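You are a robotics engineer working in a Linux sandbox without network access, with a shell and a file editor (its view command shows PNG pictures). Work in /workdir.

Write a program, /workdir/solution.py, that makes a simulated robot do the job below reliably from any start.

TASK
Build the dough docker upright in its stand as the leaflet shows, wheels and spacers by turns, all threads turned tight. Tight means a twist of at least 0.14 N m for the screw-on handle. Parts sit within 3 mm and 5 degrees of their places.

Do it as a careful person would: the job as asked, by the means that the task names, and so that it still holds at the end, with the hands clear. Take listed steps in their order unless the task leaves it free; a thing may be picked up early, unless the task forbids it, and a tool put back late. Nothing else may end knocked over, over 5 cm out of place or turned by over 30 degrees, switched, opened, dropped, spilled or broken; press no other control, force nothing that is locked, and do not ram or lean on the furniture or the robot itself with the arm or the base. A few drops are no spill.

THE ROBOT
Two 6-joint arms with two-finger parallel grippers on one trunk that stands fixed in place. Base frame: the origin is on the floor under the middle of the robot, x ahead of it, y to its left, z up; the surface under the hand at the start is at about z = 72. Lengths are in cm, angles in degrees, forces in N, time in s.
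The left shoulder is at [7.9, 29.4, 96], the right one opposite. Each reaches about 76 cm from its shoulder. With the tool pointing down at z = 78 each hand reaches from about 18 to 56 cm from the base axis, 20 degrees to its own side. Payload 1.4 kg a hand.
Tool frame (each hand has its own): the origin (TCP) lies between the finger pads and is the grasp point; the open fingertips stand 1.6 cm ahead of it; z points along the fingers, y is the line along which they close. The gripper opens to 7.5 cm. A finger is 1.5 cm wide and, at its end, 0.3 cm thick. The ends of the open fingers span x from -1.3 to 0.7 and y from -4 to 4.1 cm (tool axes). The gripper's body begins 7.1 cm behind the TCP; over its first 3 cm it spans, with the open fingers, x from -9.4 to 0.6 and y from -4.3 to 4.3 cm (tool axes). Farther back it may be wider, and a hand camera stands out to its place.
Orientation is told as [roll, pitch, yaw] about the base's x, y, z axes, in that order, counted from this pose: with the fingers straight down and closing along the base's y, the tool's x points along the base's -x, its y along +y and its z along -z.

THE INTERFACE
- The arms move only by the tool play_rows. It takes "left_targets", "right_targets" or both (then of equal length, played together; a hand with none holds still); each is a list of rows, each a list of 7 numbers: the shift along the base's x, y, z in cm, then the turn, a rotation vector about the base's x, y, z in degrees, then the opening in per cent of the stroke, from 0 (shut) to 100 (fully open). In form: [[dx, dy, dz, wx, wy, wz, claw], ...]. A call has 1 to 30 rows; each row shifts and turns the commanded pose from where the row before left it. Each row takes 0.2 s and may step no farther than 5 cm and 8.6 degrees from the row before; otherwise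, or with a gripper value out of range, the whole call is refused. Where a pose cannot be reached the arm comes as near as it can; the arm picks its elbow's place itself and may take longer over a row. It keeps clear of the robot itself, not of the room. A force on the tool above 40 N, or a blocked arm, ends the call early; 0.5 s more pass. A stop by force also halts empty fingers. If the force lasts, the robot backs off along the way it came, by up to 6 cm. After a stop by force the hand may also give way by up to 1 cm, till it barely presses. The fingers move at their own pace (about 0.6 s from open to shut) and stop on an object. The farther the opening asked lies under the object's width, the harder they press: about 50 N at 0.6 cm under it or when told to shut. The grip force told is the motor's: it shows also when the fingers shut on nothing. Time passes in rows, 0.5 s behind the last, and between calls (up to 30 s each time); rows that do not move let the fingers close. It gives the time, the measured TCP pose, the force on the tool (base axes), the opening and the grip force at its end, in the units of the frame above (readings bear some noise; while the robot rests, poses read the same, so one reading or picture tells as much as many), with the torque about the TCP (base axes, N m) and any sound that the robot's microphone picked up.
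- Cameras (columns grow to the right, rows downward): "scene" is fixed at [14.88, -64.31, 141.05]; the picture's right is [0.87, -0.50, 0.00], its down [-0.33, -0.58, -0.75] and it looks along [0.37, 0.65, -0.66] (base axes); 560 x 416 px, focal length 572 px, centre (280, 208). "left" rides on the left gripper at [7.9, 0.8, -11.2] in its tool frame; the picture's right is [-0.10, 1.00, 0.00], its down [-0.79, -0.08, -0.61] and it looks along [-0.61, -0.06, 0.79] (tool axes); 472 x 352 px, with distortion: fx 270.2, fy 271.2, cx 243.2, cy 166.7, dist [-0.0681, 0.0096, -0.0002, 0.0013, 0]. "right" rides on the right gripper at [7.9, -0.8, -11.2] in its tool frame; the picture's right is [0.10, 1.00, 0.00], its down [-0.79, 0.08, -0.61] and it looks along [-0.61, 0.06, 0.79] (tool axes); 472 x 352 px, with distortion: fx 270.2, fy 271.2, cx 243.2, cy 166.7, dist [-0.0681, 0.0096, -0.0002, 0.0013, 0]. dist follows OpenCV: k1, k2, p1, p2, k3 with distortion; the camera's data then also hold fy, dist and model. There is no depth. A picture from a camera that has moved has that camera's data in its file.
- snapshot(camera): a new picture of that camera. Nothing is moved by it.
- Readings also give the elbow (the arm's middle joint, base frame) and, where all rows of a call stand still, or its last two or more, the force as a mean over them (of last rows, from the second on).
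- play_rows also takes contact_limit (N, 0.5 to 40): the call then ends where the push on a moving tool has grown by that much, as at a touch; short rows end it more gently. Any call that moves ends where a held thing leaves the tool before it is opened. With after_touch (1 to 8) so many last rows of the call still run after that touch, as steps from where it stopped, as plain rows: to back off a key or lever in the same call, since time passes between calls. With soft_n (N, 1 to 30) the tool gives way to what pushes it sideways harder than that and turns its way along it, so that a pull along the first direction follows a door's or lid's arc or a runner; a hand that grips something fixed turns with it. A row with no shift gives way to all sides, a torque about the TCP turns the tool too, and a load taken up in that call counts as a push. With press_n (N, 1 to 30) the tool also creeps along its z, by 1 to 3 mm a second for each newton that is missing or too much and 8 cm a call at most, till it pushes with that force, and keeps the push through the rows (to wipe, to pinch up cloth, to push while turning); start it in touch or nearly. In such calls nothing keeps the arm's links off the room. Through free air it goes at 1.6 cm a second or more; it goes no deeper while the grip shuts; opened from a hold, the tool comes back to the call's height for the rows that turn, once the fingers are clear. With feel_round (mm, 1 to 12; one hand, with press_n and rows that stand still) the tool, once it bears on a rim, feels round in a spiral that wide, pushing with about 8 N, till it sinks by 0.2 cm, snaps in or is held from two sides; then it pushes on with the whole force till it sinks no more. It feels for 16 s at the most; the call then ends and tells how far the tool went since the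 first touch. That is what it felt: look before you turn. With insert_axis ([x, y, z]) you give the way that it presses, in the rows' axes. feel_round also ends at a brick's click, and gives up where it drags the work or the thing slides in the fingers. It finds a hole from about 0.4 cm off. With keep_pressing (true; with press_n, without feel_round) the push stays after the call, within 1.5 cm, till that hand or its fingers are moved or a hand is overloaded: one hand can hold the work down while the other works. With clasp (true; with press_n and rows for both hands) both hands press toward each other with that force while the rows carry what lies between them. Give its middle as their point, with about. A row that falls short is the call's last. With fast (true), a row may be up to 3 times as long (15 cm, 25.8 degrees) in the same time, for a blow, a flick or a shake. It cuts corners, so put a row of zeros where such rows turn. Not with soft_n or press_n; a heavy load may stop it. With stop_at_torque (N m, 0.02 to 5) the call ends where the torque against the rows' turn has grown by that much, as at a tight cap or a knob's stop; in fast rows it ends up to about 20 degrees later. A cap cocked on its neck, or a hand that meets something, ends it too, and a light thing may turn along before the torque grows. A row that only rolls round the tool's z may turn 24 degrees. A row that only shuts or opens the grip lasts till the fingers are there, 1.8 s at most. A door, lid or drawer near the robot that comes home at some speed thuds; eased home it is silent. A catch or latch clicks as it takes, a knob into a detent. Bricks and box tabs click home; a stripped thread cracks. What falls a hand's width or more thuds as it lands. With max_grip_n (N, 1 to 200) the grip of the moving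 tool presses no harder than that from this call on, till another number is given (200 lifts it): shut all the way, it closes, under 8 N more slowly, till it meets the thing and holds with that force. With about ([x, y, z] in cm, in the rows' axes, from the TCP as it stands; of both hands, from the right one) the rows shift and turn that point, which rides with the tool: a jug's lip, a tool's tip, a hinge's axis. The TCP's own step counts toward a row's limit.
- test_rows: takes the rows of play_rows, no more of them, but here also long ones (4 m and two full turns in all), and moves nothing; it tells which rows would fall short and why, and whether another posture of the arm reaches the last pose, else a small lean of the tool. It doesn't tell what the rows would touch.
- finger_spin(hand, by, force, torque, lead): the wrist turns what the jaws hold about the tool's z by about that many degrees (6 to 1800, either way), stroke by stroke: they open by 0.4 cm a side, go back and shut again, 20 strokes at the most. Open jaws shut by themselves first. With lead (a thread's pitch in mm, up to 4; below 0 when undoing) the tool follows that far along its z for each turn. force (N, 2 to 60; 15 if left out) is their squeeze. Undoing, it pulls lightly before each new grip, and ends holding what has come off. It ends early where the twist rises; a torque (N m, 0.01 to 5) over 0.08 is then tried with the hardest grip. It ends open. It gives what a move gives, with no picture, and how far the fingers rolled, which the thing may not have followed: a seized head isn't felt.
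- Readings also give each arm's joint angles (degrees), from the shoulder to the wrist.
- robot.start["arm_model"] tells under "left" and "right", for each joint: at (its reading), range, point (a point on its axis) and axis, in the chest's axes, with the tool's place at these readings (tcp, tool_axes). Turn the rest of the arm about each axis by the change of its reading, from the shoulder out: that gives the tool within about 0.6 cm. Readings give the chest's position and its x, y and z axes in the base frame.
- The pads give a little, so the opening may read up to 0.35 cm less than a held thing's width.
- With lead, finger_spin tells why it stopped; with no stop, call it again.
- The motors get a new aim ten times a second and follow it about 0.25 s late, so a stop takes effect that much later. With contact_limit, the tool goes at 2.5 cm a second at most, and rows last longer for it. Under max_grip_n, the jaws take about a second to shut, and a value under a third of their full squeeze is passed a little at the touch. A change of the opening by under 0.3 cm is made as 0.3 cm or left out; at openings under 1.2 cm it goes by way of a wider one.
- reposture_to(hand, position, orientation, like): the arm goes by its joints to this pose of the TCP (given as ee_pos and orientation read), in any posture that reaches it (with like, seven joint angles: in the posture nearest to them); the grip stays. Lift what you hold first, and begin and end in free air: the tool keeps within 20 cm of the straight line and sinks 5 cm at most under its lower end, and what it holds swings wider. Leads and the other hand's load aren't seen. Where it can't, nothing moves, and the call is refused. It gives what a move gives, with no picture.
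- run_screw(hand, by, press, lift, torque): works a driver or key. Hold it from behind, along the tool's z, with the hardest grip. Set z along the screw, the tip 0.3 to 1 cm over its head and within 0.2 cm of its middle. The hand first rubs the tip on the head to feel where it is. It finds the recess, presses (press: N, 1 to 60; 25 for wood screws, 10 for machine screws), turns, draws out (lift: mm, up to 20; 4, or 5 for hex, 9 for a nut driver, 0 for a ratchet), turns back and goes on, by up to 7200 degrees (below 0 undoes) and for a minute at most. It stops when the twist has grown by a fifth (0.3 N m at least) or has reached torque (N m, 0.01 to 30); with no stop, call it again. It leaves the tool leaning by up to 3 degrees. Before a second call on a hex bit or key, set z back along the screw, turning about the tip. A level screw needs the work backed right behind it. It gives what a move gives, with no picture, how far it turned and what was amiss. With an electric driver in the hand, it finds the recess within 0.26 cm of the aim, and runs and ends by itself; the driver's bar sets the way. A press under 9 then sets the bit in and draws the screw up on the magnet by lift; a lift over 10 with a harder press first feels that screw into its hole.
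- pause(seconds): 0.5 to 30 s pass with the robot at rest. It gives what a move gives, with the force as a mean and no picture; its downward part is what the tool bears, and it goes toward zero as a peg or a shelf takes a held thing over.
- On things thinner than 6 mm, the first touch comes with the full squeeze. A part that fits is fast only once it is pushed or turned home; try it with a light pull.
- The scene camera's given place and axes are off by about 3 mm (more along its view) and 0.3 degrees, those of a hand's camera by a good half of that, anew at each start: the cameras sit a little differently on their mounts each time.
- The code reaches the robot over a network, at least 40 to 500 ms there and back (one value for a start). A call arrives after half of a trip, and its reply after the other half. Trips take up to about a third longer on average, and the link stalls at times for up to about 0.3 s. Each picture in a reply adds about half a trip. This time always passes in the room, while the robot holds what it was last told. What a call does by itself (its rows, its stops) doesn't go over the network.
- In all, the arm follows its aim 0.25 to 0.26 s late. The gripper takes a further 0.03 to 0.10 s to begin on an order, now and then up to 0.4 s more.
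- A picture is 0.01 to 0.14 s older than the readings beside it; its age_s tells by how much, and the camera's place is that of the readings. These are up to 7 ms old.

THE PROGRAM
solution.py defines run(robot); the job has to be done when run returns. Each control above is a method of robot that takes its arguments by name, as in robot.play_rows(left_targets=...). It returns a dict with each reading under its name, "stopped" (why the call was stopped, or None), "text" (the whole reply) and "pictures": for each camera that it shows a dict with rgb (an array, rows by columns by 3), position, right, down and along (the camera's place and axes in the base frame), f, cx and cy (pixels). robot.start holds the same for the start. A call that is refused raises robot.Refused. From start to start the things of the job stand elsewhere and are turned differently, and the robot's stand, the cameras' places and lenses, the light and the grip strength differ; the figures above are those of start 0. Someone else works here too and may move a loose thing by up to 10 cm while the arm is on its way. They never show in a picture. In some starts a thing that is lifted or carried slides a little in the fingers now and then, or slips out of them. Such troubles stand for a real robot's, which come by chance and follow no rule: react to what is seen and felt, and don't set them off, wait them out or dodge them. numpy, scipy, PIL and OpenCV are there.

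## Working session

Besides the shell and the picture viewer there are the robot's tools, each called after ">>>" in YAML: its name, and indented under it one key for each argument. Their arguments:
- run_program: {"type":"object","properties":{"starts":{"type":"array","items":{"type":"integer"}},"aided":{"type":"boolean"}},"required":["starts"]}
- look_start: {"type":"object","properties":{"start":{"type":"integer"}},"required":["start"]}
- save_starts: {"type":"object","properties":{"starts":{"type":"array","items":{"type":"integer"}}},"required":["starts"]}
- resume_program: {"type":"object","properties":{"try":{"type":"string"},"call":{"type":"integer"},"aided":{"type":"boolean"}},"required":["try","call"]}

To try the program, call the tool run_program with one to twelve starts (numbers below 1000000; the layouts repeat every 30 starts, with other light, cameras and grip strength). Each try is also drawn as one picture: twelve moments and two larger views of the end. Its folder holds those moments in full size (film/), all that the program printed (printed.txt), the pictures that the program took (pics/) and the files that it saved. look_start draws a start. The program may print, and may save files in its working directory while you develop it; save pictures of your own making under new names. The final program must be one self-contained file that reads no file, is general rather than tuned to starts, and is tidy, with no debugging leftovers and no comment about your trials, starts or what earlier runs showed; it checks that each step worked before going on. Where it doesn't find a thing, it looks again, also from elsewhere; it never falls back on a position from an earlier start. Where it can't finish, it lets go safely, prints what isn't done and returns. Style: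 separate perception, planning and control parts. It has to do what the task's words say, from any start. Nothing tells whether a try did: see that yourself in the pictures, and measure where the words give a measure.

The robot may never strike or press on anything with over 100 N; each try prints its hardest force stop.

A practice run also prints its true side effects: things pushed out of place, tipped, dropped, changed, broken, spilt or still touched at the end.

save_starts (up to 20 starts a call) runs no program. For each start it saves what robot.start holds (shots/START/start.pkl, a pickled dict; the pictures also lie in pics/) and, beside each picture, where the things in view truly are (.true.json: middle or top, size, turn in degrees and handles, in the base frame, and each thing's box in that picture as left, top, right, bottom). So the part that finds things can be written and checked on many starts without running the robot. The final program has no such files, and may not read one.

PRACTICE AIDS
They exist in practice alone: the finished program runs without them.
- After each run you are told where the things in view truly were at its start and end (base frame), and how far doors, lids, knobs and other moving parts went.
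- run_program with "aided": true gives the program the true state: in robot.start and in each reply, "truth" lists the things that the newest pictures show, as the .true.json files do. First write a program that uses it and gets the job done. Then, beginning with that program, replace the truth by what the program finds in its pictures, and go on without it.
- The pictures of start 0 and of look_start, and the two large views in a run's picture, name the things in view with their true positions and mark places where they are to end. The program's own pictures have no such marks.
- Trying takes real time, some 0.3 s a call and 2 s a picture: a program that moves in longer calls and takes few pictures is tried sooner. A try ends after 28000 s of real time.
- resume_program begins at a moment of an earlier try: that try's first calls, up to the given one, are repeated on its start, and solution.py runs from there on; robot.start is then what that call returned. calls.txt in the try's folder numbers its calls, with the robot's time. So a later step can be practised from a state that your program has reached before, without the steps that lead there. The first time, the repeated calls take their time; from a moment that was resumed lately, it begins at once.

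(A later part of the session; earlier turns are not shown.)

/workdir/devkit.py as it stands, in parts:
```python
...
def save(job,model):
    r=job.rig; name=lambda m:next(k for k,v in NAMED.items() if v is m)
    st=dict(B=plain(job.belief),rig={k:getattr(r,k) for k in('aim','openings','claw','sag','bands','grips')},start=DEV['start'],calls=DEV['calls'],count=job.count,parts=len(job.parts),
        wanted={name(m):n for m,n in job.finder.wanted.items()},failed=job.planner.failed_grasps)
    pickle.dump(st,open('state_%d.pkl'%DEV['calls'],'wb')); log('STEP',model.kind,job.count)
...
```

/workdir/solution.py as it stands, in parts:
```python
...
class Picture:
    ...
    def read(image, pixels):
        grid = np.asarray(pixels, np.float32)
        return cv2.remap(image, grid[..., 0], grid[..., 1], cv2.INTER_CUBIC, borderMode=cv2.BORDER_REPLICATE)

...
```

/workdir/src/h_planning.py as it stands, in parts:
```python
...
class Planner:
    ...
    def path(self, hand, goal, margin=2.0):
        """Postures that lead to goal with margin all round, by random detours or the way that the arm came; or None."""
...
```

View /workdir/v/a.png

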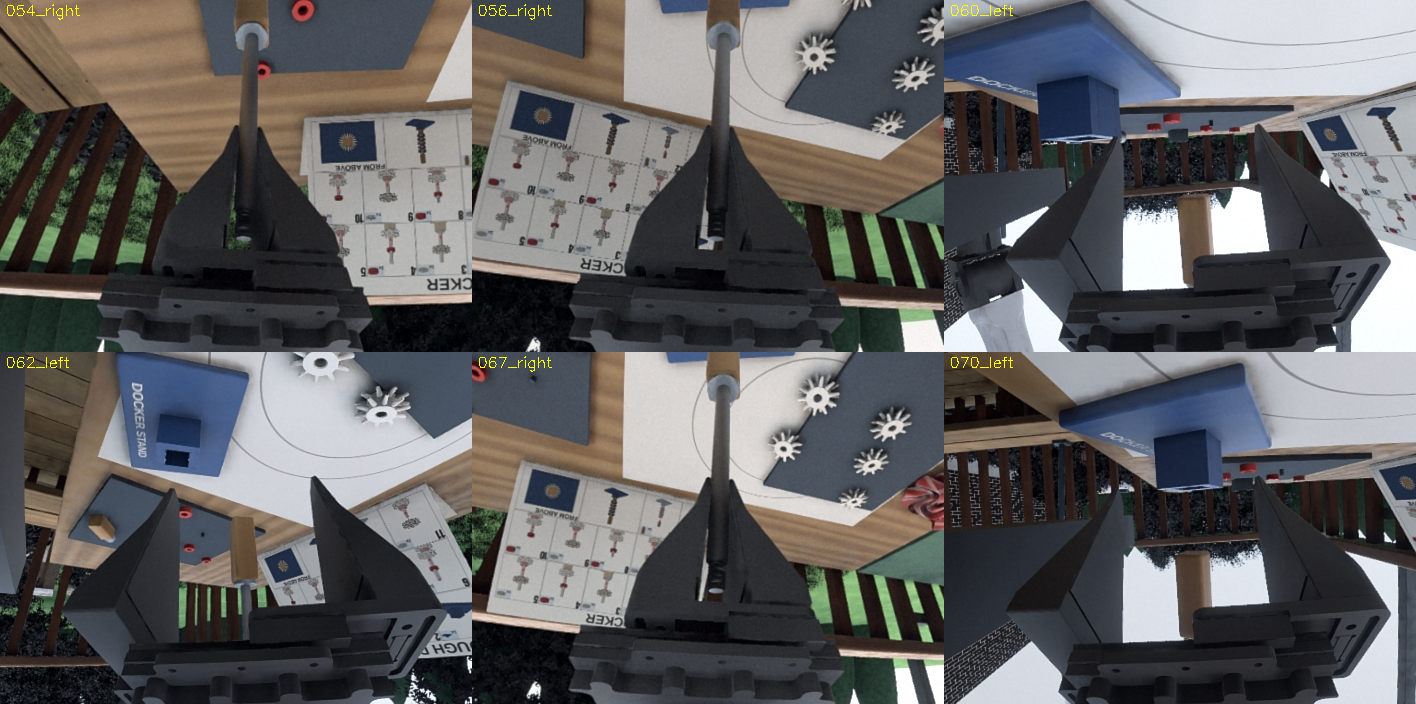

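>>> run_program:
  starts: [480,481,482,483,485,486,487,488,490,492,493,495]
  aided: false

```text
start 480: the program ran to its end; ended at 1002 s after 587 calls; force stops 0; side effects: none; picture: runs/037_start480/film.png
truly, at the start (base frame, cm): docker stand middle [43.4, 7.6, 74.6], turned -30.0 degrees; docker spindle middle [40.6, -26.4, 83.9], turned -88.0 degrees; spiked wheel middle [32.1, 27.2, 73.9], turned -109.0 degrees; red spacer middle [51.2, -29.5, 73.5], turned -88.0 degrees; spiked wheel middle [34.3, 38.2, 73.9], turned -27.0 degrees; red spacer middle [27.0, -9.5, 73.5], turned 71.0 degrees; spiked wheel middle [54.8, 47.5, 73.9], turned -63.0 degrees; red spacer middle [26.1, -16.3, 73.5], turned -21.0 degrees; spiked wheel middle [45.8, 43.8, 73.9], turned -158.0 degrees; red spacer middle [46.9, -25.3, 73.5], turned -43.0 degrees; spiked wheel middle [48.8, 34.5, 73.9], turned 156.0 degrees; screw-on handle middle [45.7, -20.2, 74.2], turned 102.0 degrees; docker parts board middle [38.3, -19.5, 73.7], turned -88.0 degrees; spiked wheel board middle [43.2, 39.1, 72.5], turned -91.0 degrees; docker leaflet middle [69.8, -14.8, 85.3], turned -90.0 degrees
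truly, at the end (base frame, cm): docker stand middle [43.4, 7.6, 74.6], turned -30.0 degrees; docker spindle middle [43.4, 7.6, 84.1], turned -31.0 degrees; spiked wheel middle [43.3, 7.6, 92.6], turned -73.0 degrees; red spacer middle [43.4, 7.6, 82.9], turned -37.0 degrees; spiked wheel middle [43.4, 7.6, 89.8], turned -89.0 degrees; red spacer middle [43.4, 7.6, 85.7], turned 104.0 degrees; spiked wheel middle [43.4, 7.6, 81.5], turned -135.0 degrees; red spacer middle [43.4, 7.6, 88.4], turned 31.0 degrees; spiked wheel middle [43.3, 7.6, 84.3], turned 146.0 degrees; red spacer middle [43.3, 7.6, 91.2], turned -98.0 degrees; spiked wheel middle [43.4, 7.6, 87.0], turned 120.0 degrees; screw-on handle middle [43.4, 7.6, 97.5], turned -92.0 degrees; spiked wheel board middle [43.2, 39.1, 72.5], turned -91.0 degrees; docker parts board middle [38.3, -19.5, 73.7], turned -88.0 degrees; red towel middle [44.9, 65.2, 74.2], its own corners [[40.6, 54.7, 74.6], [53.8, 58.7, 72.3], [45.9, 61.4, 78.0], [35.0, 76.0, 72.3]], 19% lying open

start 481: the program ran to its end; ended at 954 s after 629 calls; force stops 0; side effects: none; picture: runs/037_start481/film.png
truly, at the start (base frame, cm): docker stand middle [41.4, 3.4, 74.6], turned -78.0 degrees; docker spindle middle [46.7, -30.6, 83.9], turned -87.0 degrees; spiked wheel middle [40.0, 23.8, 73.9], turned 118.0 degrees; red spacer middle [58.2, -31.2, 73.5], turned 153.0 degrees; spiked wheel middle [43.9, 35.7, 73.9], turned 113.0 degrees; red spacer middle [35.5, -10.9, 73.5], turned 60.0 degrees; spiked wheel middle [62.6, 36.9, 73.9], turned -70.0 degrees; red spacer middle [35.8, -23.5, 73.5], turned -30.0 degrees; spiked wheel middle [53.8, 31.6, 73.9], turned -56.0 degrees; red spacer middle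 [53.5, -26.8, 73.5], turned 121.0 degrees; spiked wheel middle [48.4, 21.3, 73.9], turned -6.0 degrees; screw-on handle middle [59.0, -12.0, 74.2], turned -21.0 degrees; docker parts board middle [44.4, -23.7, 73.7], turned -87.0 degrees; spiked wheel board middle [50.1, 30.1, 72.5], turned -98.0 degrees; docker leaflet middle [78.8, -18.5, 85.3], turned -92.0 degrees
truly, at the end (base frame, cm): docker stand middle [41.4, 3.4, 74.6], turned -78.0 degrees; docker spindle middle [41.4, 3.4, 84.1], turned -79.0 degrees; spiked wheel middle [41.4, 3.3, 81.5], turned 89.0 degrees; red spacer middle [41.5, 3.4, 85.7], turned -161.0 degrees; spiked wheel middle [41.5, 3.3, 84.3], turned 76.0 degrees; red spacer middle [41.5, 3.3, 88.4], turned 67.0 degrees; spiked wheel middle [41.5, 3.3, 89.8], turned -122.0 degrees; red spacer middle [41.5, 3.4, 91.2], turned -1.0 degrees; spiked wheel middle [41.5, 3.4, 87.0], turned -93.0 degrees; red spacer middle [41.5, 3.4, 82.9], turned 152.0 degrees; spiked wheel middle [41.5, 3.3, 92.6], turned -24.0 degrees; screw-on handle middle [41.4, 3.4, 97.5], turned -90.0 degrees; docker parts board middle [44.4, -23.7, 73.7], turned -87.0 degrees; spiked wheel board middle [50.1, 30.1, 72.5], turned -98.0 degrees; red towel middle [49.9, 60.2, 74.2], its own corners [[45.6, 49.7, 74.6], [58.8, 53.7, 72.3], [50.9, 56.4, 78.0], [40.0, 70.9, 72.3]], 19% lying open
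the spacer hangs on the shoulder of the spindle.
the wheel is not where it was.

start 482: the program ran to its end; ended at 866 s after 585 calls; force stops 0; side effects: none; picture: runs/037_start482/film.png
truly, at the start (base frame, cm): docker stand middle [34.7, 8.7, 74.6], turned -116.0 degrees; docker spindle middle [37.1, -25.3, 83.9], turned -92.0 degrees; spiked wheel middle [35.2, 25.0, 73.9], turned 28.0 degrees; red spacer middle [47.5, -29.2, 73.5], turned -92.0 degrees; spiked wheel middle [27.5, 35.3, 73.9], turned -141.0 degrees; red spacer middle [25.0, -12.3, 73.5], turned 83.0 degrees; spiked wheel middle [49.2, 42.9, 73.9], turned 46.0 degrees; red spacer middle [31.1, -18.6, 73.5], turned -163.0 degrees; spiked wheel middle [39.8, 40.5, 73.9], turned -46.0 degrees; red spacer middle [50.8, -23.3, 73.5], turned 0.0 degrees; spiked wheel middle [46.6, 26.4, 73.9], turned -11.0 degrees; screw-on handle middle [44.8, -11.5, 74.2], turned -14.0 degrees; docker parts board middle [35.3, -18.3, 73.7], turned -92.0 degrees; spiked wheel board middle [36.4, 38.4, 72.5], turned -88.0 degrees; docker leaflet middle [71.6, -8.5, 85.3], turned -90.0 degrees
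truly, at the end (base frame, cm): docker stand middle [34.7, 8.7, 74.6], turned -116.0 degrees; docker spindle middle [34.7, 8.7, 84.1], turned -28.0 degrees; spiked wheel middle [34.7, 8.7, 87.0], turned -34.0 degrees; red spacer middle [34.7, 8.7, 82.9], turned -42.0 degrees; spiked wheel middle [34.7, 8.7, 92.6], turned -107.0 degrees; red spacer middle [34.7, 8.7, 91.2], turned 136.0 degrees; spiked wheel middle [34.7, 8.7, 81.5], turned -15.0 degrees; red spacer middle [34.7, 8.7, 88.4], turned 169.0 degrees; spiked wheel middle [34.7, 8.7, 84.3], turned -99.0 degrees; red spacer middle [34.7, 8.7, 85.7], turned 44.0 degrees; spiked wheel middle [34.7, 8.7, 89.8], turned -51.0 degrees; screw-on handle middle [34.7, 8.7, 97.5], turned -79.0 degrees; spiked wheel board middle [36.4, 38.4, 72.5], turned -88.0 degrees; docker parts board middle [35.3, -18.3, 73.7], turned -92.0 degrees
the wheel is not where it was.

start 483: the program ran to its end; ended at 885 s after 566 calls; force stops 0; side effects: none; picture: runs/037_start483/film.png
truly, at the start (base frame, cm): docker stand middle [37.9, -0.2, 74.6], turned 177.0 degrees; docker spindle middle [34.7, -33.6, 83.9], turned -89.0 degrees; spiked wheel middle [28.9, 14.2, 73.5], turned 105.0 degrees; red spacer middle [40.7, -36.7, 73.5], turned 33.0 degrees; spiked wheel middle [27.3, 29.8, 73.9], turned -152.0 degrees; red spacer middle [28.7, -20.8, 73.5], turned -165.0 degrees; spiked wheel middle [48.4, 33.4, 73.9], turned -92.0 degrees; red spacer middle [21.1, -27.4, 73.5], turned 56.0 degrees; spiked wheel middle [40.5, 31.3, 73.9], turned -147.0 degrees; red spacer middle [43.7, -29.1, 73.5], turned 74.0 degrees; spiked wheel middle [37.7, 18.4, 73.9], turned 37.0 degrees; screw-on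 handle middle [45.0, -16.7, 74.2], turned -65.0 degrees; docker parts board middle [32.6, -26.7, 73.7], turned -89.0 degrees; spiked wheel board middle [35.5, 29.0, 72.5], turned -90.0 degrees; docker leaflet middle [64.6, -20.7, 85.3], turned -92.0 degrees
truly, at the end (base frame, cm): docker stand middle [37.9, -0.2, 74.6], turned 177.0 degrees; docker spindle middle [37.9, -0.2, 84.1], turned -6.0 degrees; spiked wheel middle [37.9, -0.2, 89.8], turned 119.0 degrees; red spacer middle [37.8, -0.1, 85.7], turned 90.0 degrees; spiked wheel middle [37.9, -0.2, 92.6], turned 71.0 degrees; red spacer middle [37.9, -0.2, 88.4], turned 128.0 degrees; spiked wheel middle [37.8, -0.2, 81.5], turned -129.0 degrees; red spacer middle [37.9, -0.2, 91.2], turned -8.0 degrees; spiked wheel middle [37.9, -0.2, 87.0], turned 164.0 degrees; red spacer middle [37.8, -0.2, 82.9], turned 110.0 degrees; spiked wheel middle [37.8, -0.2, 84.3], turned 6.0 degrees; screw-on handle middle [37.9, -0.2, 97.5], turned -96.0 degrees; docker parts board middle [32.6, -26.6, 73.7], turned -89.0 degrees; spiked wheel board middle [35.5, 29.0, 72.5], turned -90.0 degrees; red towel middle [39.9, 55.2, 74.2], its own corners [[35.6, 44.7, 74.6], [48.8, 48.7, 72.3], [40.9, 51.4, 78.0], [30.0, 66.0, 72.3]], 19% lying open; docker leaflet middle [64.6, -20.7, 85.3], turned -92.0 degrees

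start 485: the program ran to its end; ended at 853 s after 556 calls; force stops 0; side effects: none; picture: runs/037_start485/film.png
truly, at the start (base frame, cm): docker stand middle [36.7, 4.4, 74.6], turned -124.0 degrees; docker spindle middle [36.3, -32.0, 83.9], turned -87.0 degrees; spiked wheel middle [28.9, 22.7, 73.9], turned -77.0 degrees; red spacer middle [48.1, -33.8, 73.5], turned -133.0 degrees; spiked wheel middle [28.5, 35.9, 73.9], turned -77.0 degrees; red spacer middle [33.3, -12.5, 73.5], turned -161.0 degrees; spiked wheel middle [48.4, 39.6, 73.9], turned -82.0 degrees; red spacer middle [31.4, -25.1, 73.5], turned -21.0 degrees; spiked wheel middle [38.0, 35.8, 73.9], turned -49.0 degrees; red spacer middle [43.1, -32.2, 73.5], turned 131.0 degrees; spiked wheel middle [36.7, 23.9, 73.9], turned 102.0 degrees; screw-on handle middle [34.8, -17.8, 74.2], turned 143.0 degrees; docker parts board middle [34.0, -25.1, 73.7], turned -87.0 degrees; spiked wheel board middle [34.4, 33.8, 72.5], turned -91.0 degrees; docker leaflet middle [66.0, -18.1, 85.3], turned -90.0 degrees
truly, at the end (base frame, cm): docker stand middle [36.7, 4.4, 74.6], turned -124.0 degrees; docker spindle middle [36.7, 4.4, 84.1], turned -34.0 degrees; spiked wheel middle [36.7, 4.3, 92.6], turned -31.0 degrees; red spacer middle [36.7, 4.3, 82.9], turned -78.0 degrees; spiked wheel middle [36.7, 4.3, 89.8], turned -60.0 degrees; red spacer middle [36.7, 4.3, 88.4], turned 170.0 degrees; spiked wheel middle [36.7, 4.3, 81.5], turned -133.0 degrees; red spacer middle [36.7, 4.3, 91.2], turned -52.0 degrees; spiked wheel middle [36.7, 4.3, 84.3], turned -112.0 degrees; red spacer middle [36.7, 4.3, 85.7], turned -177.0 degrees; spiked wheel middle [36.7,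 4.3, 87.0], turned 71.0 degrees; screw-on handle middle [36.7, 4.4, 97.5], turned -86.0 degrees; spiked wheel board middle [34.4, 33.8, 72.5], turned -91.0 degrees; docker parts board middle [34.0, -25.1, 73.7], turned -87.0 degrees; red towel middle [39.9, 60.2, 74.2], its own corners [[35.6, 49.7, 74.6], [48.8, 53.7, 72.3], [40.9, 56.4, 78.0], [30.0, 71.0, 72.3]], 19% lying open; docker leaflet middle [66.0, -18.1, 85.3], turned -90.0 degrees

start 486: the program ran to its end; ended at 1058 s after 588 calls; force stops 0; side effects: none; picture: runs/037_start486/film.png
truly, at the start (base frame, cm): docker stand middle [32.4, -11.3, 74.6], turned -62.0 degrees; docker spindle middle [36.4, -48.0, 83.9], turned -84.0 degrees; spiked wheel middle [25.4, 8.7, 73.9], turned 50.0 degrees; red spacer middle [47.9, -48.0, 73.5], turned -63.0 degrees; spiked wheel middle [28.5, 17.6, 73.9], turned 94.0 degrees; red spacer middle [21.1, -32.6, 73.5], turned -19.0 degrees; spiked wheel middle [46.2, 26.1, 73.9], turned -58.0 degrees; red spacer middle [25.2, -38.6, 73.5], turned -93.0 degrees; spiked wheel middle [37.6, 21.3, 73.9], turned -160.0 degrees; red spacer middle [45.7, -40.0, 73.5], turned -36.0 degrees; spiked wheel middle [44.1, 7.9, 73.9], turned 48.0 degrees; screw-on handle middle [36.5, -29.6, 74.2], turned -90.0 degrees; docker parts board middle [33.7, -41.2, 73.7], turned -84.0 degrees; spiked wheel board middle [35.2, 16.9, 72.5], turned -86.0 degrees; docker leaflet middle [65.2, -29.2, 85.3], turned -98.0 degrees
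truly, at the end (base frame, cm): docker stand middle [41.0, -15.2, 74.6], turned -64.0 degrees; docker spindle middle [41.0, -15.2, 84.1], turned 24.0 degrees; spiked wheel middle [40.9, -15.2, 84.3], turned -11.0 degrees; red spacer middle [41.0, -15.2, 85.7], turned -17.0 degrees; spiked wheel middle [41.0, -15.2, 87.0], turned 46.0 degrees; red spacer middle [41.0, -15.2, 88.4], turned -8.0 degrees; spiked wheel middle [41.0, -15.2, 89.8], turned -107.0 degrees; red spacer middle [41.0, -15.2, 91.2], turned 21.0 degrees; spiked wheel middle [41.0, -15.2, 92.6], turned 156.0 degrees; red spacer middle [40.9, -15.2, 82.9], turned -1.0 degrees; spiked wheel middle [40.9, -15.2, 81.5], turned 19.0 degrees; screw-on handle middle [41.0, -15.2, 97.5], turned 172.0 degrees; docker parts board middle [33.7, -41.3, 73.7], turned -84.0 degrees; red towel middle [39.9, 45.2, 74.2], its own corners [[35.6, 34.7, 74.6], [48.8, 38.7, 72.3], [40.9, 41.4, 78.0], [30.0, 56.0, 72.3]], 19% lying open; spiked wheel board middle [35.2, 16.9, 72.5], turned -86.0 degrees; docker leaflet middle [65.2, -29.2, 85.3], turned -98.0 degrees

start 487: the program ran to its end; ended at 885 s after 591 calls; force stops 0; side effects: none; picture: runs/037_start487/film.png
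truly, at the start (base frame, cm): docker stand middle [38.3, 0.2, 74.6], turned 38.0 degrees; docker spindle middle [34.8, -37.2, 83.9], turned -88.0 degrees; spiked wheel middle [28.2, 16.2, 73.9], turned -4.0 degrees; red spacer middle [40.1, -38.4, 73.5], turned -155.0 degrees; spiked wheel middle [33.0, 34.4, 73.9], turned -25.0 degrees; red spacer middle [26.1, -17.0, 73.5], turned 178.0 degrees; spiked wheel middle [51.6, 35.2, 73.9], turned -66.0 degrees; red spacer middle [22.2, -26.0, 73.5], turned 109.0 degrees; spiked wheel middle [37.4, 24.7, 73.9], turned 0.0 degrees; red spacer middle [46.9, -30.9, 73.5], turned 149.0 degrees; spiked wheel middle [42.7, 16.1, 73.9], turned 16.0 degrees; screw-on handle middle [36.2, -29.3, 74.2], turned -172.0 degrees; spiked wheel board middle [39.5, 27.5, 72.5], turned -94.0 degrees; docker parts board middle [32.6, -30.2, 73.7], turned -88.0 degrees
truly, at the end (base frame, cm): docker stand middle [38.3, 0.2, 74.6], turned 38.0 degrees; docker spindle middle [38.3, 0.2, 84.1], turned -54.0 degrees; spiked wheel middle [38.4, 0.2, 92.6], turned 43.0 degrees; red spacer middle [38.4, 0.2, 82.9], turned -108.0 degrees; spiked wheel middle [38.4, 0.2, 89.8], turned -120.0 degrees; red spacer middle [38.4, 0.2, 88.4], turned -157.0 degrees; spiked wheel middle [38.4, 0.2, 84.3], turned -118.0 degrees; red spacer middle [38.4, 0.2, 91.2], turned 115.0 degrees; spiked wheel middle [38.4, 0.2, 81.5], turned -15.0 degrees; red spacer middle [38.4, 0.2, 85.7], turned -154.0 degrees; spiked wheel middle [38.4, 0.2, 87.0], turned -3.0 degrees; screw-on handle middle [38.3, 0.2, 97.5], turned -94.0 degrees; docker parts board middle [32.6, -30.2, 73.7], turned -89.0 degrees; spiked wheel board middle [39.5, 27.5, 72.5], turned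 -94.0 degrees; red towel middle [39.9, 55.2, 74.2], its own corners [[35.6, 44.7, 74.6], [48.8, 48.7, 72.3], [40.9, 51.4, 78.0], [30.0, 66.0, 72.3]], 19% lying open

start 488: the program ran to its end; ended at 1019 s after 626 calls; force stops 0; side effects: none; picture: runs/037_start488/film.png
truly, at the start (base frame, cm): docker stand middle [37.0, 1.9, 74.6], turned -95.0 degrees; docker spindle middle [35.3, -35.0, 83.9], turned -92.0 degrees; spiked wheel middle [29.0, 14.5, 73.6], turned 91.0 degrees; red spacer middle [44.0, -38.2, 73.5], turned 9.0 degrees; spiked wheel middle [26.1, 35.7, 73.9], turned -21.0 degrees; red spacer middle [21.1, -18.6, 73.5], turned 14.0 degrees; spiked wheel middle [49.3, 37.7, 73.9], turned 154.0 degrees; red spacer middle [34.6, -29.7, 73.5], turned -173.0 degrees; spiked wheel middle [39.3, 31.2, 73.9], turned -47.0 degrees; red spacer middle [47.2, -34.1, 73.5], turned -125.0 degrees; spiked wheel middle [45.8, 21.2, 73.9], turned 54.0 degrees; screw-on handle middle [32.5, -19.8, 74.2], turned -66.0 degrees; docker parts board middle [33.5, -27.9, 73.7], turned -92.0 degrees; spiked wheel board middle [35.8, 29.2, 72.5], turned -89.0 degrees; docker leaflet middle [67.2, -13.0, 85.3], turned -86.0 degrees
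truly, at the end (base frame, cm): docker stand middle [37.0, 1.9, 74.6], turned -95.0 degrees; docker spindle middle [37.0, 1.9, 84.1], turned -8.0 degrees; spiked wheel middle [37.0, 1.9, 89.8], turned 116.0 degrees; red spacer middle [37.0, 1.9, 85.7], turned 68.0 degrees; spiked wheel middle [37.0, 1.9, 92.6], turned -5.0 degrees; red spacer middle [37.0, 1.9, 91.2], turned 56.0 degrees; spiked wheel middle [37.0, 1.9, 84.3], turned 95.0 degrees; red spacer middle [37.0, 1.9, 88.4], turned -72.0 degrees; spiked wheel middle [37.0, 1.9, 87.0], turned -90.0 degrees; red spacer middle [37.0, 1.9, 82.9], turned -134.0 degrees; spiked wheel middle [37.0, 1.9, 81.5], turned 17.0 degrees; screw-on handle middle [37.0, 1.9, 97.5], turned -88.0 degrees; docker parts board middle [33.5, -28.0, 73.7], turned -92.0 degrees; spiked wheel board middle [35.8, 29.2, 72.5], turned -89.0 degrees; red towel middle [39.9, 55.2, 74.2], its own corners [[35.6, 44.7, 74.6], [48.8, 48.7, 72.3], [40.9, 51.4, 78.0], [30.0, 66.0, 72.3]], 19% lying open

start 490: the program ran to its end; ended at 1080 s after 587 calls; force stops 0; side effects: none; picture: runs/037_start490/film.png
truly, at the start (base frame, cm): docker stand middle [37.3, -6.0, 74.6], turned -170.0 degrees; docker spindle middle [37.5, -41.0, 83.9], turned -90.0 degrees; spiked wheel middle [24.9, 15.6, 73.9], turned 96.0 degrees; red spacer middle [43.0, -45.2, 73.5], turned 101.0 degrees; spiked wheel middle [26.4, 26.9, 73.9], turned -2.0 degrees; red spacer middle [28.8, -28.4, 73.5], turned -11.0 degrees; spiked wheel middle [51.7, 30.2, 73.5], turned 164.0 degrees; red spacer middle [23.5, -31.7, 73.5], turned 149.0 degrees; spiked wheel middle [39.1, 21.2, 73.9], turned 41.0 degrees; red spacer middle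 [45.3, -40.8, 73.5], turned 87.0 degrees; spiked wheel middle [43.4, 11.9, 73.9], turned 139.0 degrees; screw-on handle middle [48.9, -21.7, 74.2], turned 43.0 degrees; docker parts board middle [35.5, -34.0, 73.7], turned -90.0 degrees; spiked wheel board middle [34.8, 22.0, 72.5], turned -86.0 degrees; docker leaflet middle [68.8, -22.3, 85.3], turned -85.0 degrees
truly, at the end (base frame, cm): docker stand middle [37.3, -6.0, 74.6], turned -170.0 degrees; docker spindle middle [37.3, -6.0, 84.1], turned -82.0 degrees; spiked wheel middle [37.3, -6.1, 87.0], turned 151.0 degrees; red spacer middle [37.3, -6.1, 82.9], turned 149.0 degrees; spiked wheel middle [37.3, -6.1, 89.8], turned -129.0 degrees; red spacer middle [37.3, -6.1, 88.4], turned 103.0 degrees; spiked wheel middle [37.3, -6.1, 92.6], turned 110.0 degrees; red spacer middle [37.3, -6.1, 91.2], turned -81.0 degrees; spiked wheel middle [37.3, -6.1, 81.5], turned 10.0 degrees; red spacer middle [37.3, -6.1, 85.7], turned 135.0 degrees; spiked wheel middle [37.3, -6.1, 84.3], turned 113.0 degrees; screw-on handle middle [37.3, -6.0, 97.5], turned 178.0 degrees; docker parts board middle [35.5, -34.0, 73.7], turned -90.0 degrees; spiked wheel board middle [34.8, 22.0, 72.5], turned -86.0 degrees; red towel middle [39.9, 50.2, 74.2], its own corners [[35.6, 39.7, 74.6], [48.8, 43.7, 72.3], [40.9, 46.4, 78.0], [30.0, 61.0, 72.3]], 19% lying open; docker leaflet middle [68.8, -22.3, 85.3], turned -85.0 degrees

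start 492: the program ran to its end; ended at 1114 s after 574 calls; force stops 0; side effects: none; picture: runs/037_start492/film.png
truly, at the start (base frame, cm): docker stand middle [37.9, 7.2, 74.6], turned 176.0 degrees; docker spindle middle [37.9, -34.5, 83.9], turned -88.0 degrees; spiked wheel middle [25.8, 23.9, 73.9], turned -168.0 degrees; red spacer middle [49.6, -34.5, 73.5], turned -175.0 degrees; spiked wheel middle [30.3, 32.5, 73.9], turned -71.0 degrees; red spacer middle [27.4, -22.3, 73.5], turned 138.0 degrees; spiked wheel middle [48.5, 36.3, 73.9], turned 157.0 degrees; red spacer middle [29.6, -26.3, 73.5], turned -88.0 degrees; spiked wheel middle [39.7, 33.4, 73.9], turned -43.0 degrees; red spacer middle [46.5, -28.6, 73.5], turned -111.0 degrees; spiked wheel middle [45.0, 19.4, 73.9], turned -32.0 degrees; screw-on handle middle [45.6, -13.3, 74.2], turned 92.0 degrees; docker parts board middle [35.6, -27.5, 73.7], turned -88.0 degrees; spiked wheel board middle [36.4, 31.0, 72.5], turned -85.0 degrees; docker leaflet middle [66.0, -13.5, 85.3], turned -86.0 degrees
truly, at the end (base frame, cm): docker stand middle [37.9, 7.2, 74.6], turned 176.0 degrees; docker spindle middle [37.9, 7.2, 84.1], turned -6.0 degrees; spiked wheel middle [37.8, 7.2, 92.6], turned -111.0 degrees; red spacer middle [37.8, 7.2, 85.7], turned -112.0 degrees; spiked wheel middle [37.8, 7.2, 89.8], turned -49.0 degrees; red spacer middle [37.8, 7.2, 88.4], turned 167.0 degrees; spiked wheel middle [37.8, 7.3, 87.0], turned 109.0 degrees; red spacer middle [37.8, 7.2, 91.2], turned -139.0 degrees; spiked wheel middle [37.8, 7.2, 81.5], turned -83.0 degrees; red spacer middle [37.8, 7.2, 82.9], turned -67.0 degrees; spiked wheel middle [37.8, 7.2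, 84.3], turned -53.0 degrees; screw-on handle middle [37.8, 7.2, 97.5], turned -86.0 degrees; spiked wheel board middle [36.4, 31.0, 72.5], turned -85.0 degrees; docker parts board middle [35.7, -27.5, 73.7], turned -88.0 degrees; red towel middle [39.9, 60.2, 74.2], its own corners [[35.6, 49.7, 74.6], [48.8, 53.7, 72.3], [40.9, 56.4, 78.0], [30.0, 71.0, 72.3]], 19% lying open; docker leaflet middle [66.0, -13.5, 85.3], turned -86.0 degrees

start 493: the program ran to its end; ended at 1018 s after 568 calls; force stops 0; side effects: none; picture: runs/037_start493/film.png
truly, at the start (base frame, cm): docker stand middle [34.8, -3.4, 74.6], turned -5.0 degrees; docker spindle middle [36.5, -38.6, 83.9], turned -88.0 degrees; spiked wheel middle [29.8, 20.2, 73.9], turned -49.0 degrees; red spacer middle [41.0, -37.1, 73.5], turned -45.0 degrees; spiked wheel middle [27.3, 30.5, 73.9], turned -159.0 degrees; red spacer middle [24.1, -24.1, 73.5], turned 85.0 degrees; spiked wheel middle [49.2, 37.0, 73.9], turned 1.0 degrees; red spacer middle [27.9, -33.3, 73.5], turned 173.0 degrees; spiked wheel middle [44.2, 28.0, 73.9], turned 144.0 degrees; red spacer middle [46.9, -35.3, 73.5], turned -88.0 degrees; spiked wheel middle [39.8, 14.4, 73.9], turned 177.0 degrees; screw-on handle middle [28.8, -38.3, 74.2], turned -180.0 degrees; docker parts board middle [34.3, -31.6, 73.7], turned -88.0 degrees; spiked wheel board middle [36.9, 26.4, 72.5], turned -84.0 degrees; docker leaflet middle [67.5, -10.1, 85.3], turned -92.0 degrees
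truly, at the end (base frame, cm): docker stand middle [34.8, -3.5, 74.6], turned -5.0 degrees; docker spindle middle [34.8, -3.5, 84.1], turned -7.0 degrees; spiked wheel middle [34.9, -3.5, 87.0], turned -6.0 degrees; red spacer middle [34.8, -3.5, 85.7], turned -12.0 degrees; spiked wheel middle [34.9, -3.5, 89.8], turned 62.0 degrees; red spacer middle [34.9, -3.5, 91.2], turned 27.0 degrees; spiked wheel middle [34.8, -3.5, 81.5], turned -54.0 degrees; red spacer middle [34.9, -3.5, 88.4], turned -69.0 degrees; spiked wheel middle [34.9, -3.5, 92.6], turned 96.0 degrees; red spacer middle [34.8, -3.5, 82.9], turned -41.0 degrees; spiked wheel middle [34.8, -3.5, 84.3], turned 153.0 degrees; screw-on handle middle [34.8, -3.5, 97.5], turned -97.0 degrees; docker parts board middle [34.3, -31.6, 73.7], turned -88.0 degrees; spiked wheel board middle [36.9, 26.4, 72.5], turned -84.0 degrees; red towel middle [39.9, 55.2, 74.2], its own corners [[35.6, 44.7, 74.6], [48.8, 48.7, 72.3], [40.9, 51.4, 78.0], [30.0, 66.0, 72.3]], 19% lying open
the wheel is not where it was.

start 495: the program ran to its end; ended at 1106 s after 587 calls; force stops 0; side effects: none; picture: runs/037_start495/film.png
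truly, at the start (base frame, cm): docker stand middle [34.1, -5.2, 74.6], turned -81.0 degrees; docker spindle middle [35.6, -39.4, 83.9], turned -87.0 degrees; spiked wheel middle [30.0, 9.1, 73.5], turned -126.0 degrees; red spacer middle [46.3, -42.2, 73.5], turned -87.0 degrees; spiked wheel middle [25.6, 27.7, 73.9], turned 108.0 degrees; red spacer middle [31.8, -20.3, 73.5], turned 46.0 degrees; spiked wheel middle [45.8, 32.9, 73.9], turned -60.0 degrees; red spacer middle [20.8, -29.1, 73.5], turned 175.0 degrees; spiked wheel middle [38.0, 26.1, 73.9], turned -46.0 degrees; red spacer middle [47.7, -35.9, 73.5], turned 131.0 degrees; spiked wheel middle [44.2, 9.7, 73.6], turned 131.0 degrees; screw-on handle middle [44.7, -22.3, 74.2], turned 28.0 degrees; docker parts board middle [33.2, -32.5, 73.7], turned -87.0 degrees; spiked wheel board middle [34.6, 24.0, 72.5], turned -88.0 degrees
truly, at the end (base frame, cm): docker stand middle [34.1, -5.2, 74.6], turned -81.0 degrees; docker spindle middle [34.1, -5.2, 84.1], turned 7.0 degrees; spiked wheel middle [34.0, -5.2, 87.0], turned -108.0 degrees; red spacer middle [34.0, -5.2, 82.9], turned -33.0 degrees; spiked wheel middle [34.1, -5.2, 92.6], turned -28.0 degrees; red spacer middle [34.1, -5.2, 88.4], turned 15.0 degrees; spiked wheel middle [34.0, -5.2, 81.5], turned -111.0 degrees; red spacer middle [34.1, -5.2, 91.2], turned -151.0 degrees; spiked wheel middle [34.1, -5.2, 84.3], turned -87.0 degrees; red spacer middle [34.0, -5.2, 85.7], turned 175.0 degrees; spiked wheel middle [34.0, -5.2, 89.8], turned 133.0 degrees; screw-on handle middle [34.1, -5.2, 97.5], turned -93.0 degrees; docker parts board middle [33.2, -32.5, 73.7], turned -87.0 degrees; spiked wheel board middle [34.6, 24.0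, 72.5], turned -88.0 degrees; red towel middle [39.9, 50.2, 74.2], its own corners [[35.6, 39.7, 74.6], [48.8, 43.7, 72.3], [40.9, 46.4, 78.0], [30.0, 61.0, 72.3]], 19% lying open; docker leaflet middle [70.2, -25.8, 85.3], turned -84.0 degrees
```

```bash
cd /workdir && cmp solution.py final_v10.py && echo same && wc -l solution.py && python3 -c "import ast;ast.parse(open('solution.py').read());print('parses')" && grep -nE "open\(|truth|pickle|imwrite|np\.load|np\.save" solution.py | head; ls runs/037 | head -30
```

```text
same
2431 solution.py
parsesls: cannot access 'runs/037': No such file or directory
```

```bash
cd /workdir && d=$(ls -d runs/037/*486* | head -5); echo "$d"; for x in $d; do if [ -d "$x" ]; then ls $x; cat $x/printed.txt | tail -40; fi; done
```

```text
ls: cannot access 'runs/037/*486*': No such file or directory
```

```bash
cd /workdir && ls; ls runs | tail -30; ls -d runs/*486* runs/*/*486* 2>/dev/null
```

```text
__pycache__
a.txt
an2.py
an4.py
b.txt
build.py
cal1.py
cal2.pkl
cal2.py
cal3.py
cams3.pkl
dbg.py
dev.py
devkit.py
dims.py
e1.py
e2.py
e3.py
e4.py
e5.py
ed.py
f1.txt
f2.txt
fake.py
fc.py
fc2.py
final_v10.py
final_v8.py
ft.py
ft2.py
g1.pkl
g1.py
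g2.py
g3.py
gl.py
grip1.py
gt.py
h1.py
h2.py
h3.py
h4.py
he.py
kin.py
kn.py
last.sh
lat.py
lf.py
lib.py
mk.sh
mont.py
mt.py
mv.py
old_a_geometry.py
old_b_edges.py
old_c_shapes.py
ov.py
p1.py
p2.py
p3.py
p4.py
p5.py
p6.py
p7.py
p8.py
p9.py
pcommon.py
pics
pl.py
pr.py
ro.py
ro2.py
ro3.py
ro4.py
ro5.py
rp.py
runs
sg.py
shots
slides.py
sm.py
solution.py
src
src_v1
src_v10
src_v2
src_v3
src_v4
src_v5
src_v6
src_v7
src_v8
src_v9
st.py
start0
sv.py
t1.py
t10.py
t11.py
t12.py
t2.py
t3.py
t4.py
t5.py
t6.py
t7.py
t8.py
t9.py
tidy1.py
tools.py
tr.py
v
x1.py
x2.py
x3.py
x4.py
x5.py
034_start341
034_start344
034_start349
035_start329
035_start355
035_start364
036_start424
036_start429
036_start431
036_start434
036_start437
036_start439
036_start442
036_start444
036_start445
036_start447
036_start448
036_start449
037_start480
037_start481
037_start482
037_start483
037_start485
037_start486
037_start487
037_start488
037_start490
037_start492
037_start493
037_start495
runs/037_start486
```

```bash
cd /workdir/runs/037_start486 && ls . film; ls pics | wc -l; cat printed.txt | tail -40; ls ../*.png 2>/dev/null | tail
```

```text
.:
calls.txt
film
film.png
pics
printed.txt
solution.py

film:
00_0s.png
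01_44s.png
02_83s.png
03_126s.png
04_184s.png
05_265s.png
06_333s.png
07_458s.png
08_632s.png
09_783s.png
10_924s.png
11_1058s.png
394
```

View /workdir/runs/037_start486/film.png

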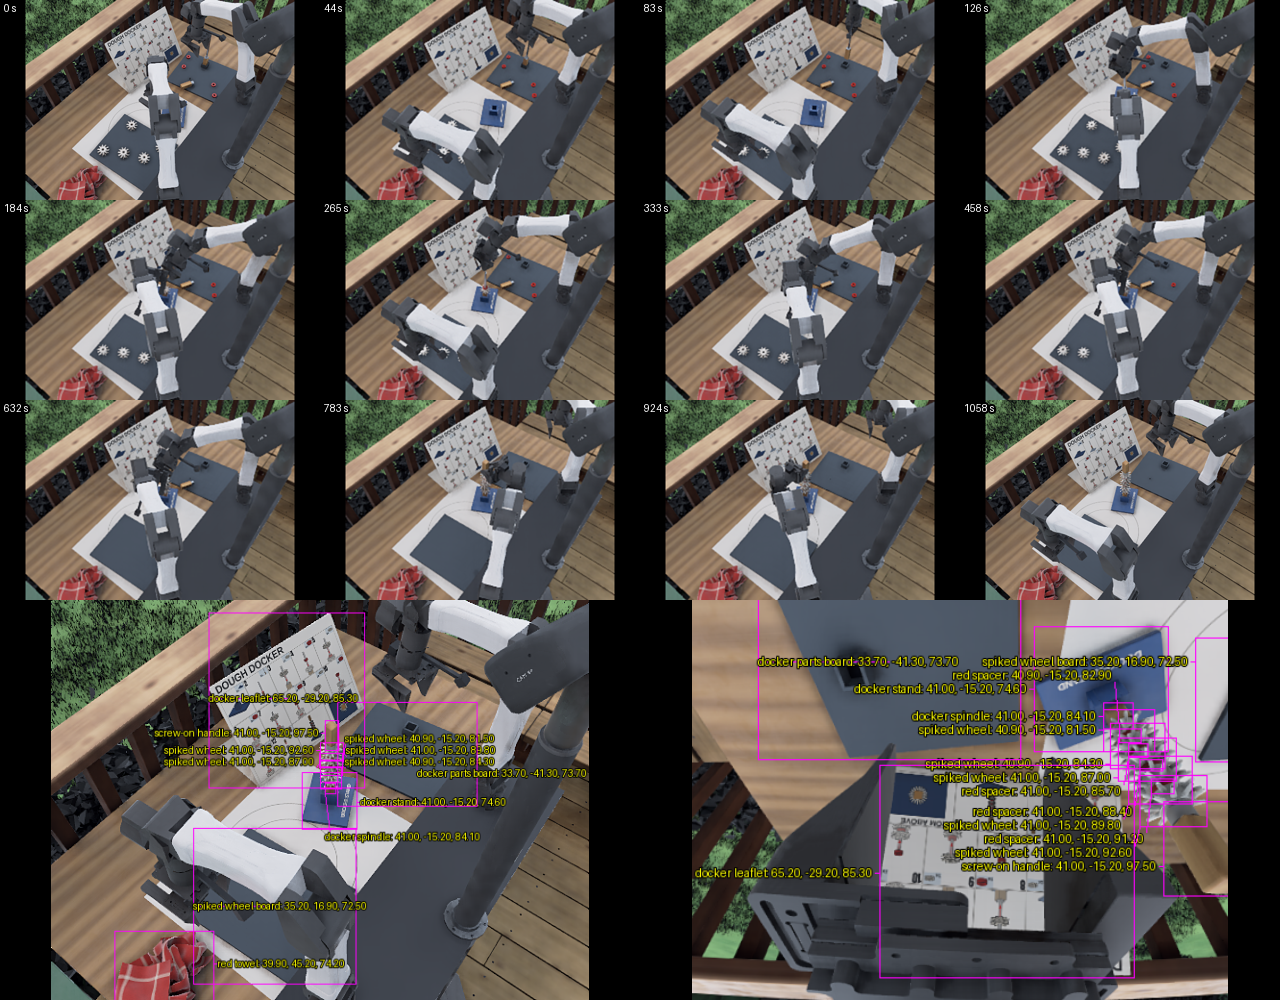

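```bash
cd /workdir/runs/037_start486 && cat printed.txt; echo ----; head -60 calls.txt
```

```text
----
1 0.9 s reposture_to
2 2.4 s play_rows
3 3.4 s reposture_to
4 5.2 s play_rows
5 9.2 s play_rows
6 10.9 s play_rows
7 14.2 s play_rows
8 14.4 s snapshot
9 23.5 s play_rows
10 23.7 s snapshot
11 29.4 s play_rows
12 29.6 s snapshot
13 34.0 s play_rows
14 37.2 s play_rows
15 37.5 s snapshot
16 41.5 s play_rows
17 41.7 s snapshot
18 43.8 s play_rows
19 44.1 s snapshot
20 46.3 s play_rows
21 50.5 s play_rows
22 50.7 s snapshot
23 54.1 s play_rows
24 54.4 s snapshot
25 57.7 s play_rows
26 60.8 s play_rows
27 61.0 s snapshot
28 65.4 s play_rows
29 65.7 s snapshot
30 68.6 s play_rows
31 71.9 s play_rows
32 72.2 s snapshot
33 74.1 s play_rows
34 75.2 s play_rows
35 75.5 s snapshot
36 76.7 s play_rows
37 77.7 s play_rows
38 78.7 s play_rows
39 79.6 s play_rows
40 79.9 s snapshot
41 81.5 s play_rows
42 83.3 s play_rows
43 83.6 s snapshot
44 88.2 s play_rows
45 88.4 s snapshot
46 95.2 s play_rows
47 95.5 s snapshot
48 100.1 s play_rows
49 100.4 s snapshot
50 103.9 s play_rows
51 104.1 s snapshot
52 108.4 s play_rows
53 108.7 s snapshot
54 110.6 s play_rows
55 110.8 s snapshot
56 111.2 s snapshot
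57 112.6 s play_rows
58 112.9 s snapshot
59 114.1 s play_rows
60 115.1 s play_rows
```

```bash
cd /workdir/runs/037_start486 && ls pics | grep png | head -50 | tr '\n' ' '; python3 - <<'E'
import glob,os
from PIL import Image,ImageDraw
fs=sorted(glob.glob('pics/*.png'))
sel=[f for f in fs if 30<=int(os.path.basename(f).split('_')[0])<=75] or fs[12:32]
sel=sel[:20]
W,H=354,264
M=Image.new('RGB',(W*4,H*((len(sel)+3)//4)))
for i,f in enumerate(sel):
    im=Image.open(f).convert('RGB').resize((W,H)); ImageDraw.Draw(im).text((3,3),os.path.basename(f),fill=(255,255,0))
    M.paste(im,((i%4)*W,(i//4)*H))
M.save('/workdir/v/s486_mont.png')
print(sel)
E
```

```text
000_left.png 000_right.png 000_scene.png 010_right.png 013_right.png 016_right.png 020_left.png 022_left.png 025_left.png 029_left.png 031_left.png 035_right.png 038_right.png 042_right.png 045_right.png 051_right.png 055_right.png 057_right.png 061_left.png 063_left.png 066_right.png 069_left.png 071_left.png 072_right.png 074_left.png 079_left.png 080_left.png 082_left.png 084_left.png 087_left.png 089_left.png 092_right.png 098_right.png 101_right.png 105_right.png 109_right.png 111_right.png 114_left.png 118_left.png 119_right.png 120_left.png 121_right.png 123_left.png 124_right.png 127_left.png 129_left.png 133_right.png 138_right.png 141_right.png 145_right.png ['pics/031_left.png', 'pics/035_right.png', 'pics/038_right.png', 'pics/042_right.png', 'pics/045_right.png', 'pics/051_right.png', 'pics/055_right.png', 'pics/057_right.png', 'pics/061_left.png', 'pics/063_left.png', 'pics/066_right.png', 'pics/069_left.png', 'pics/071_left.png', 'pics/072_right.png', 'pics/074_left.png']
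```

View /workdir/v/s486_mont.png

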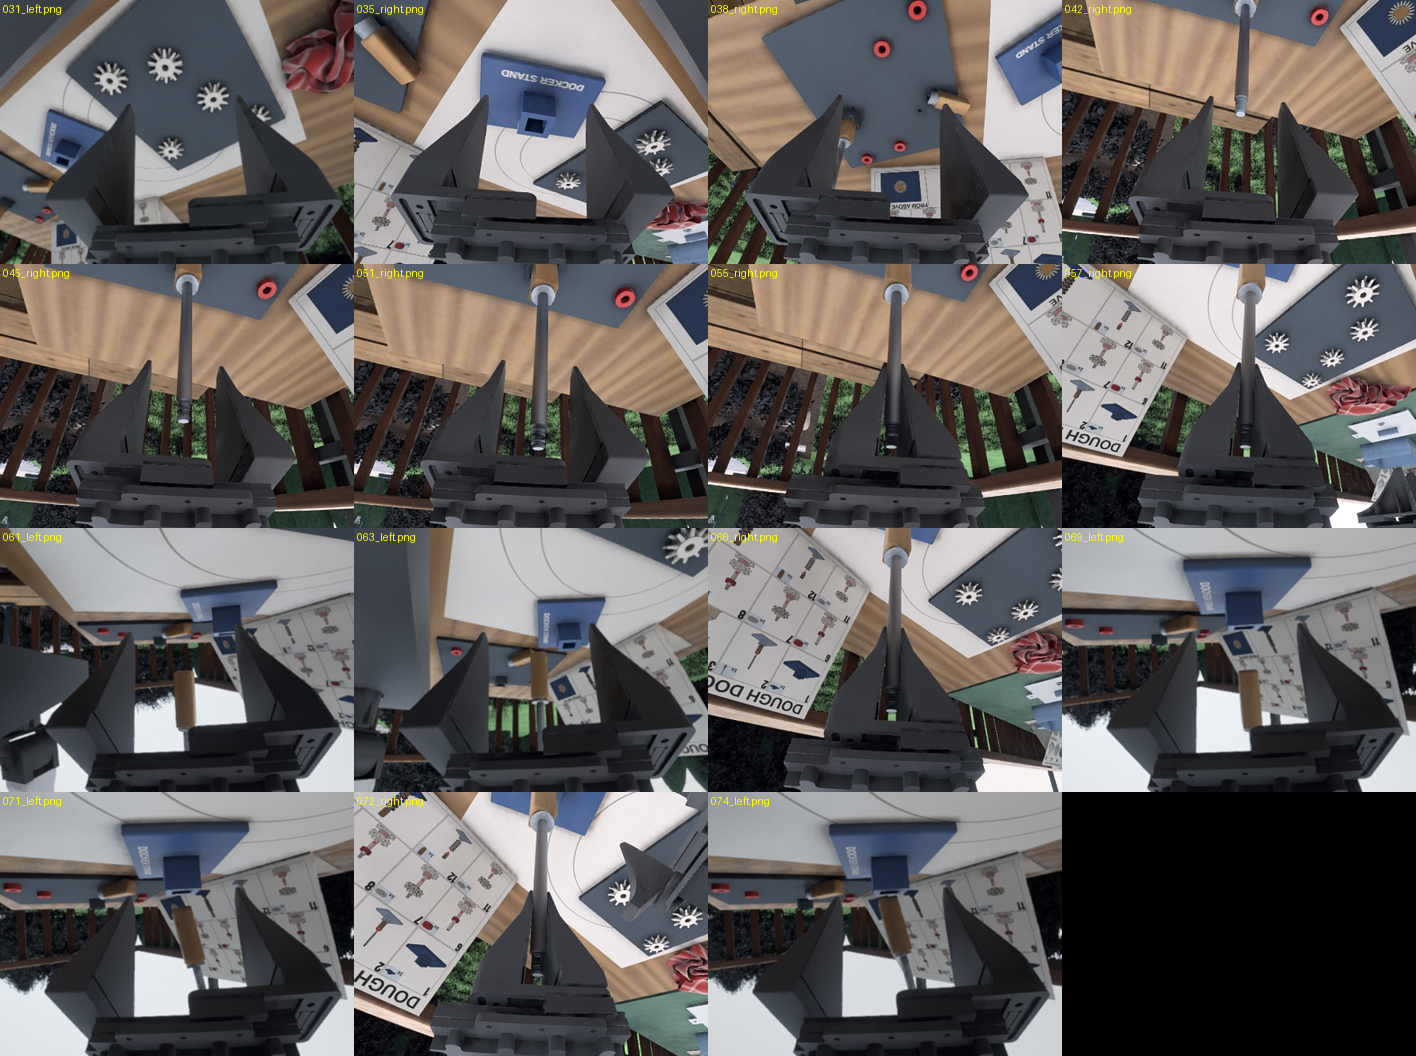

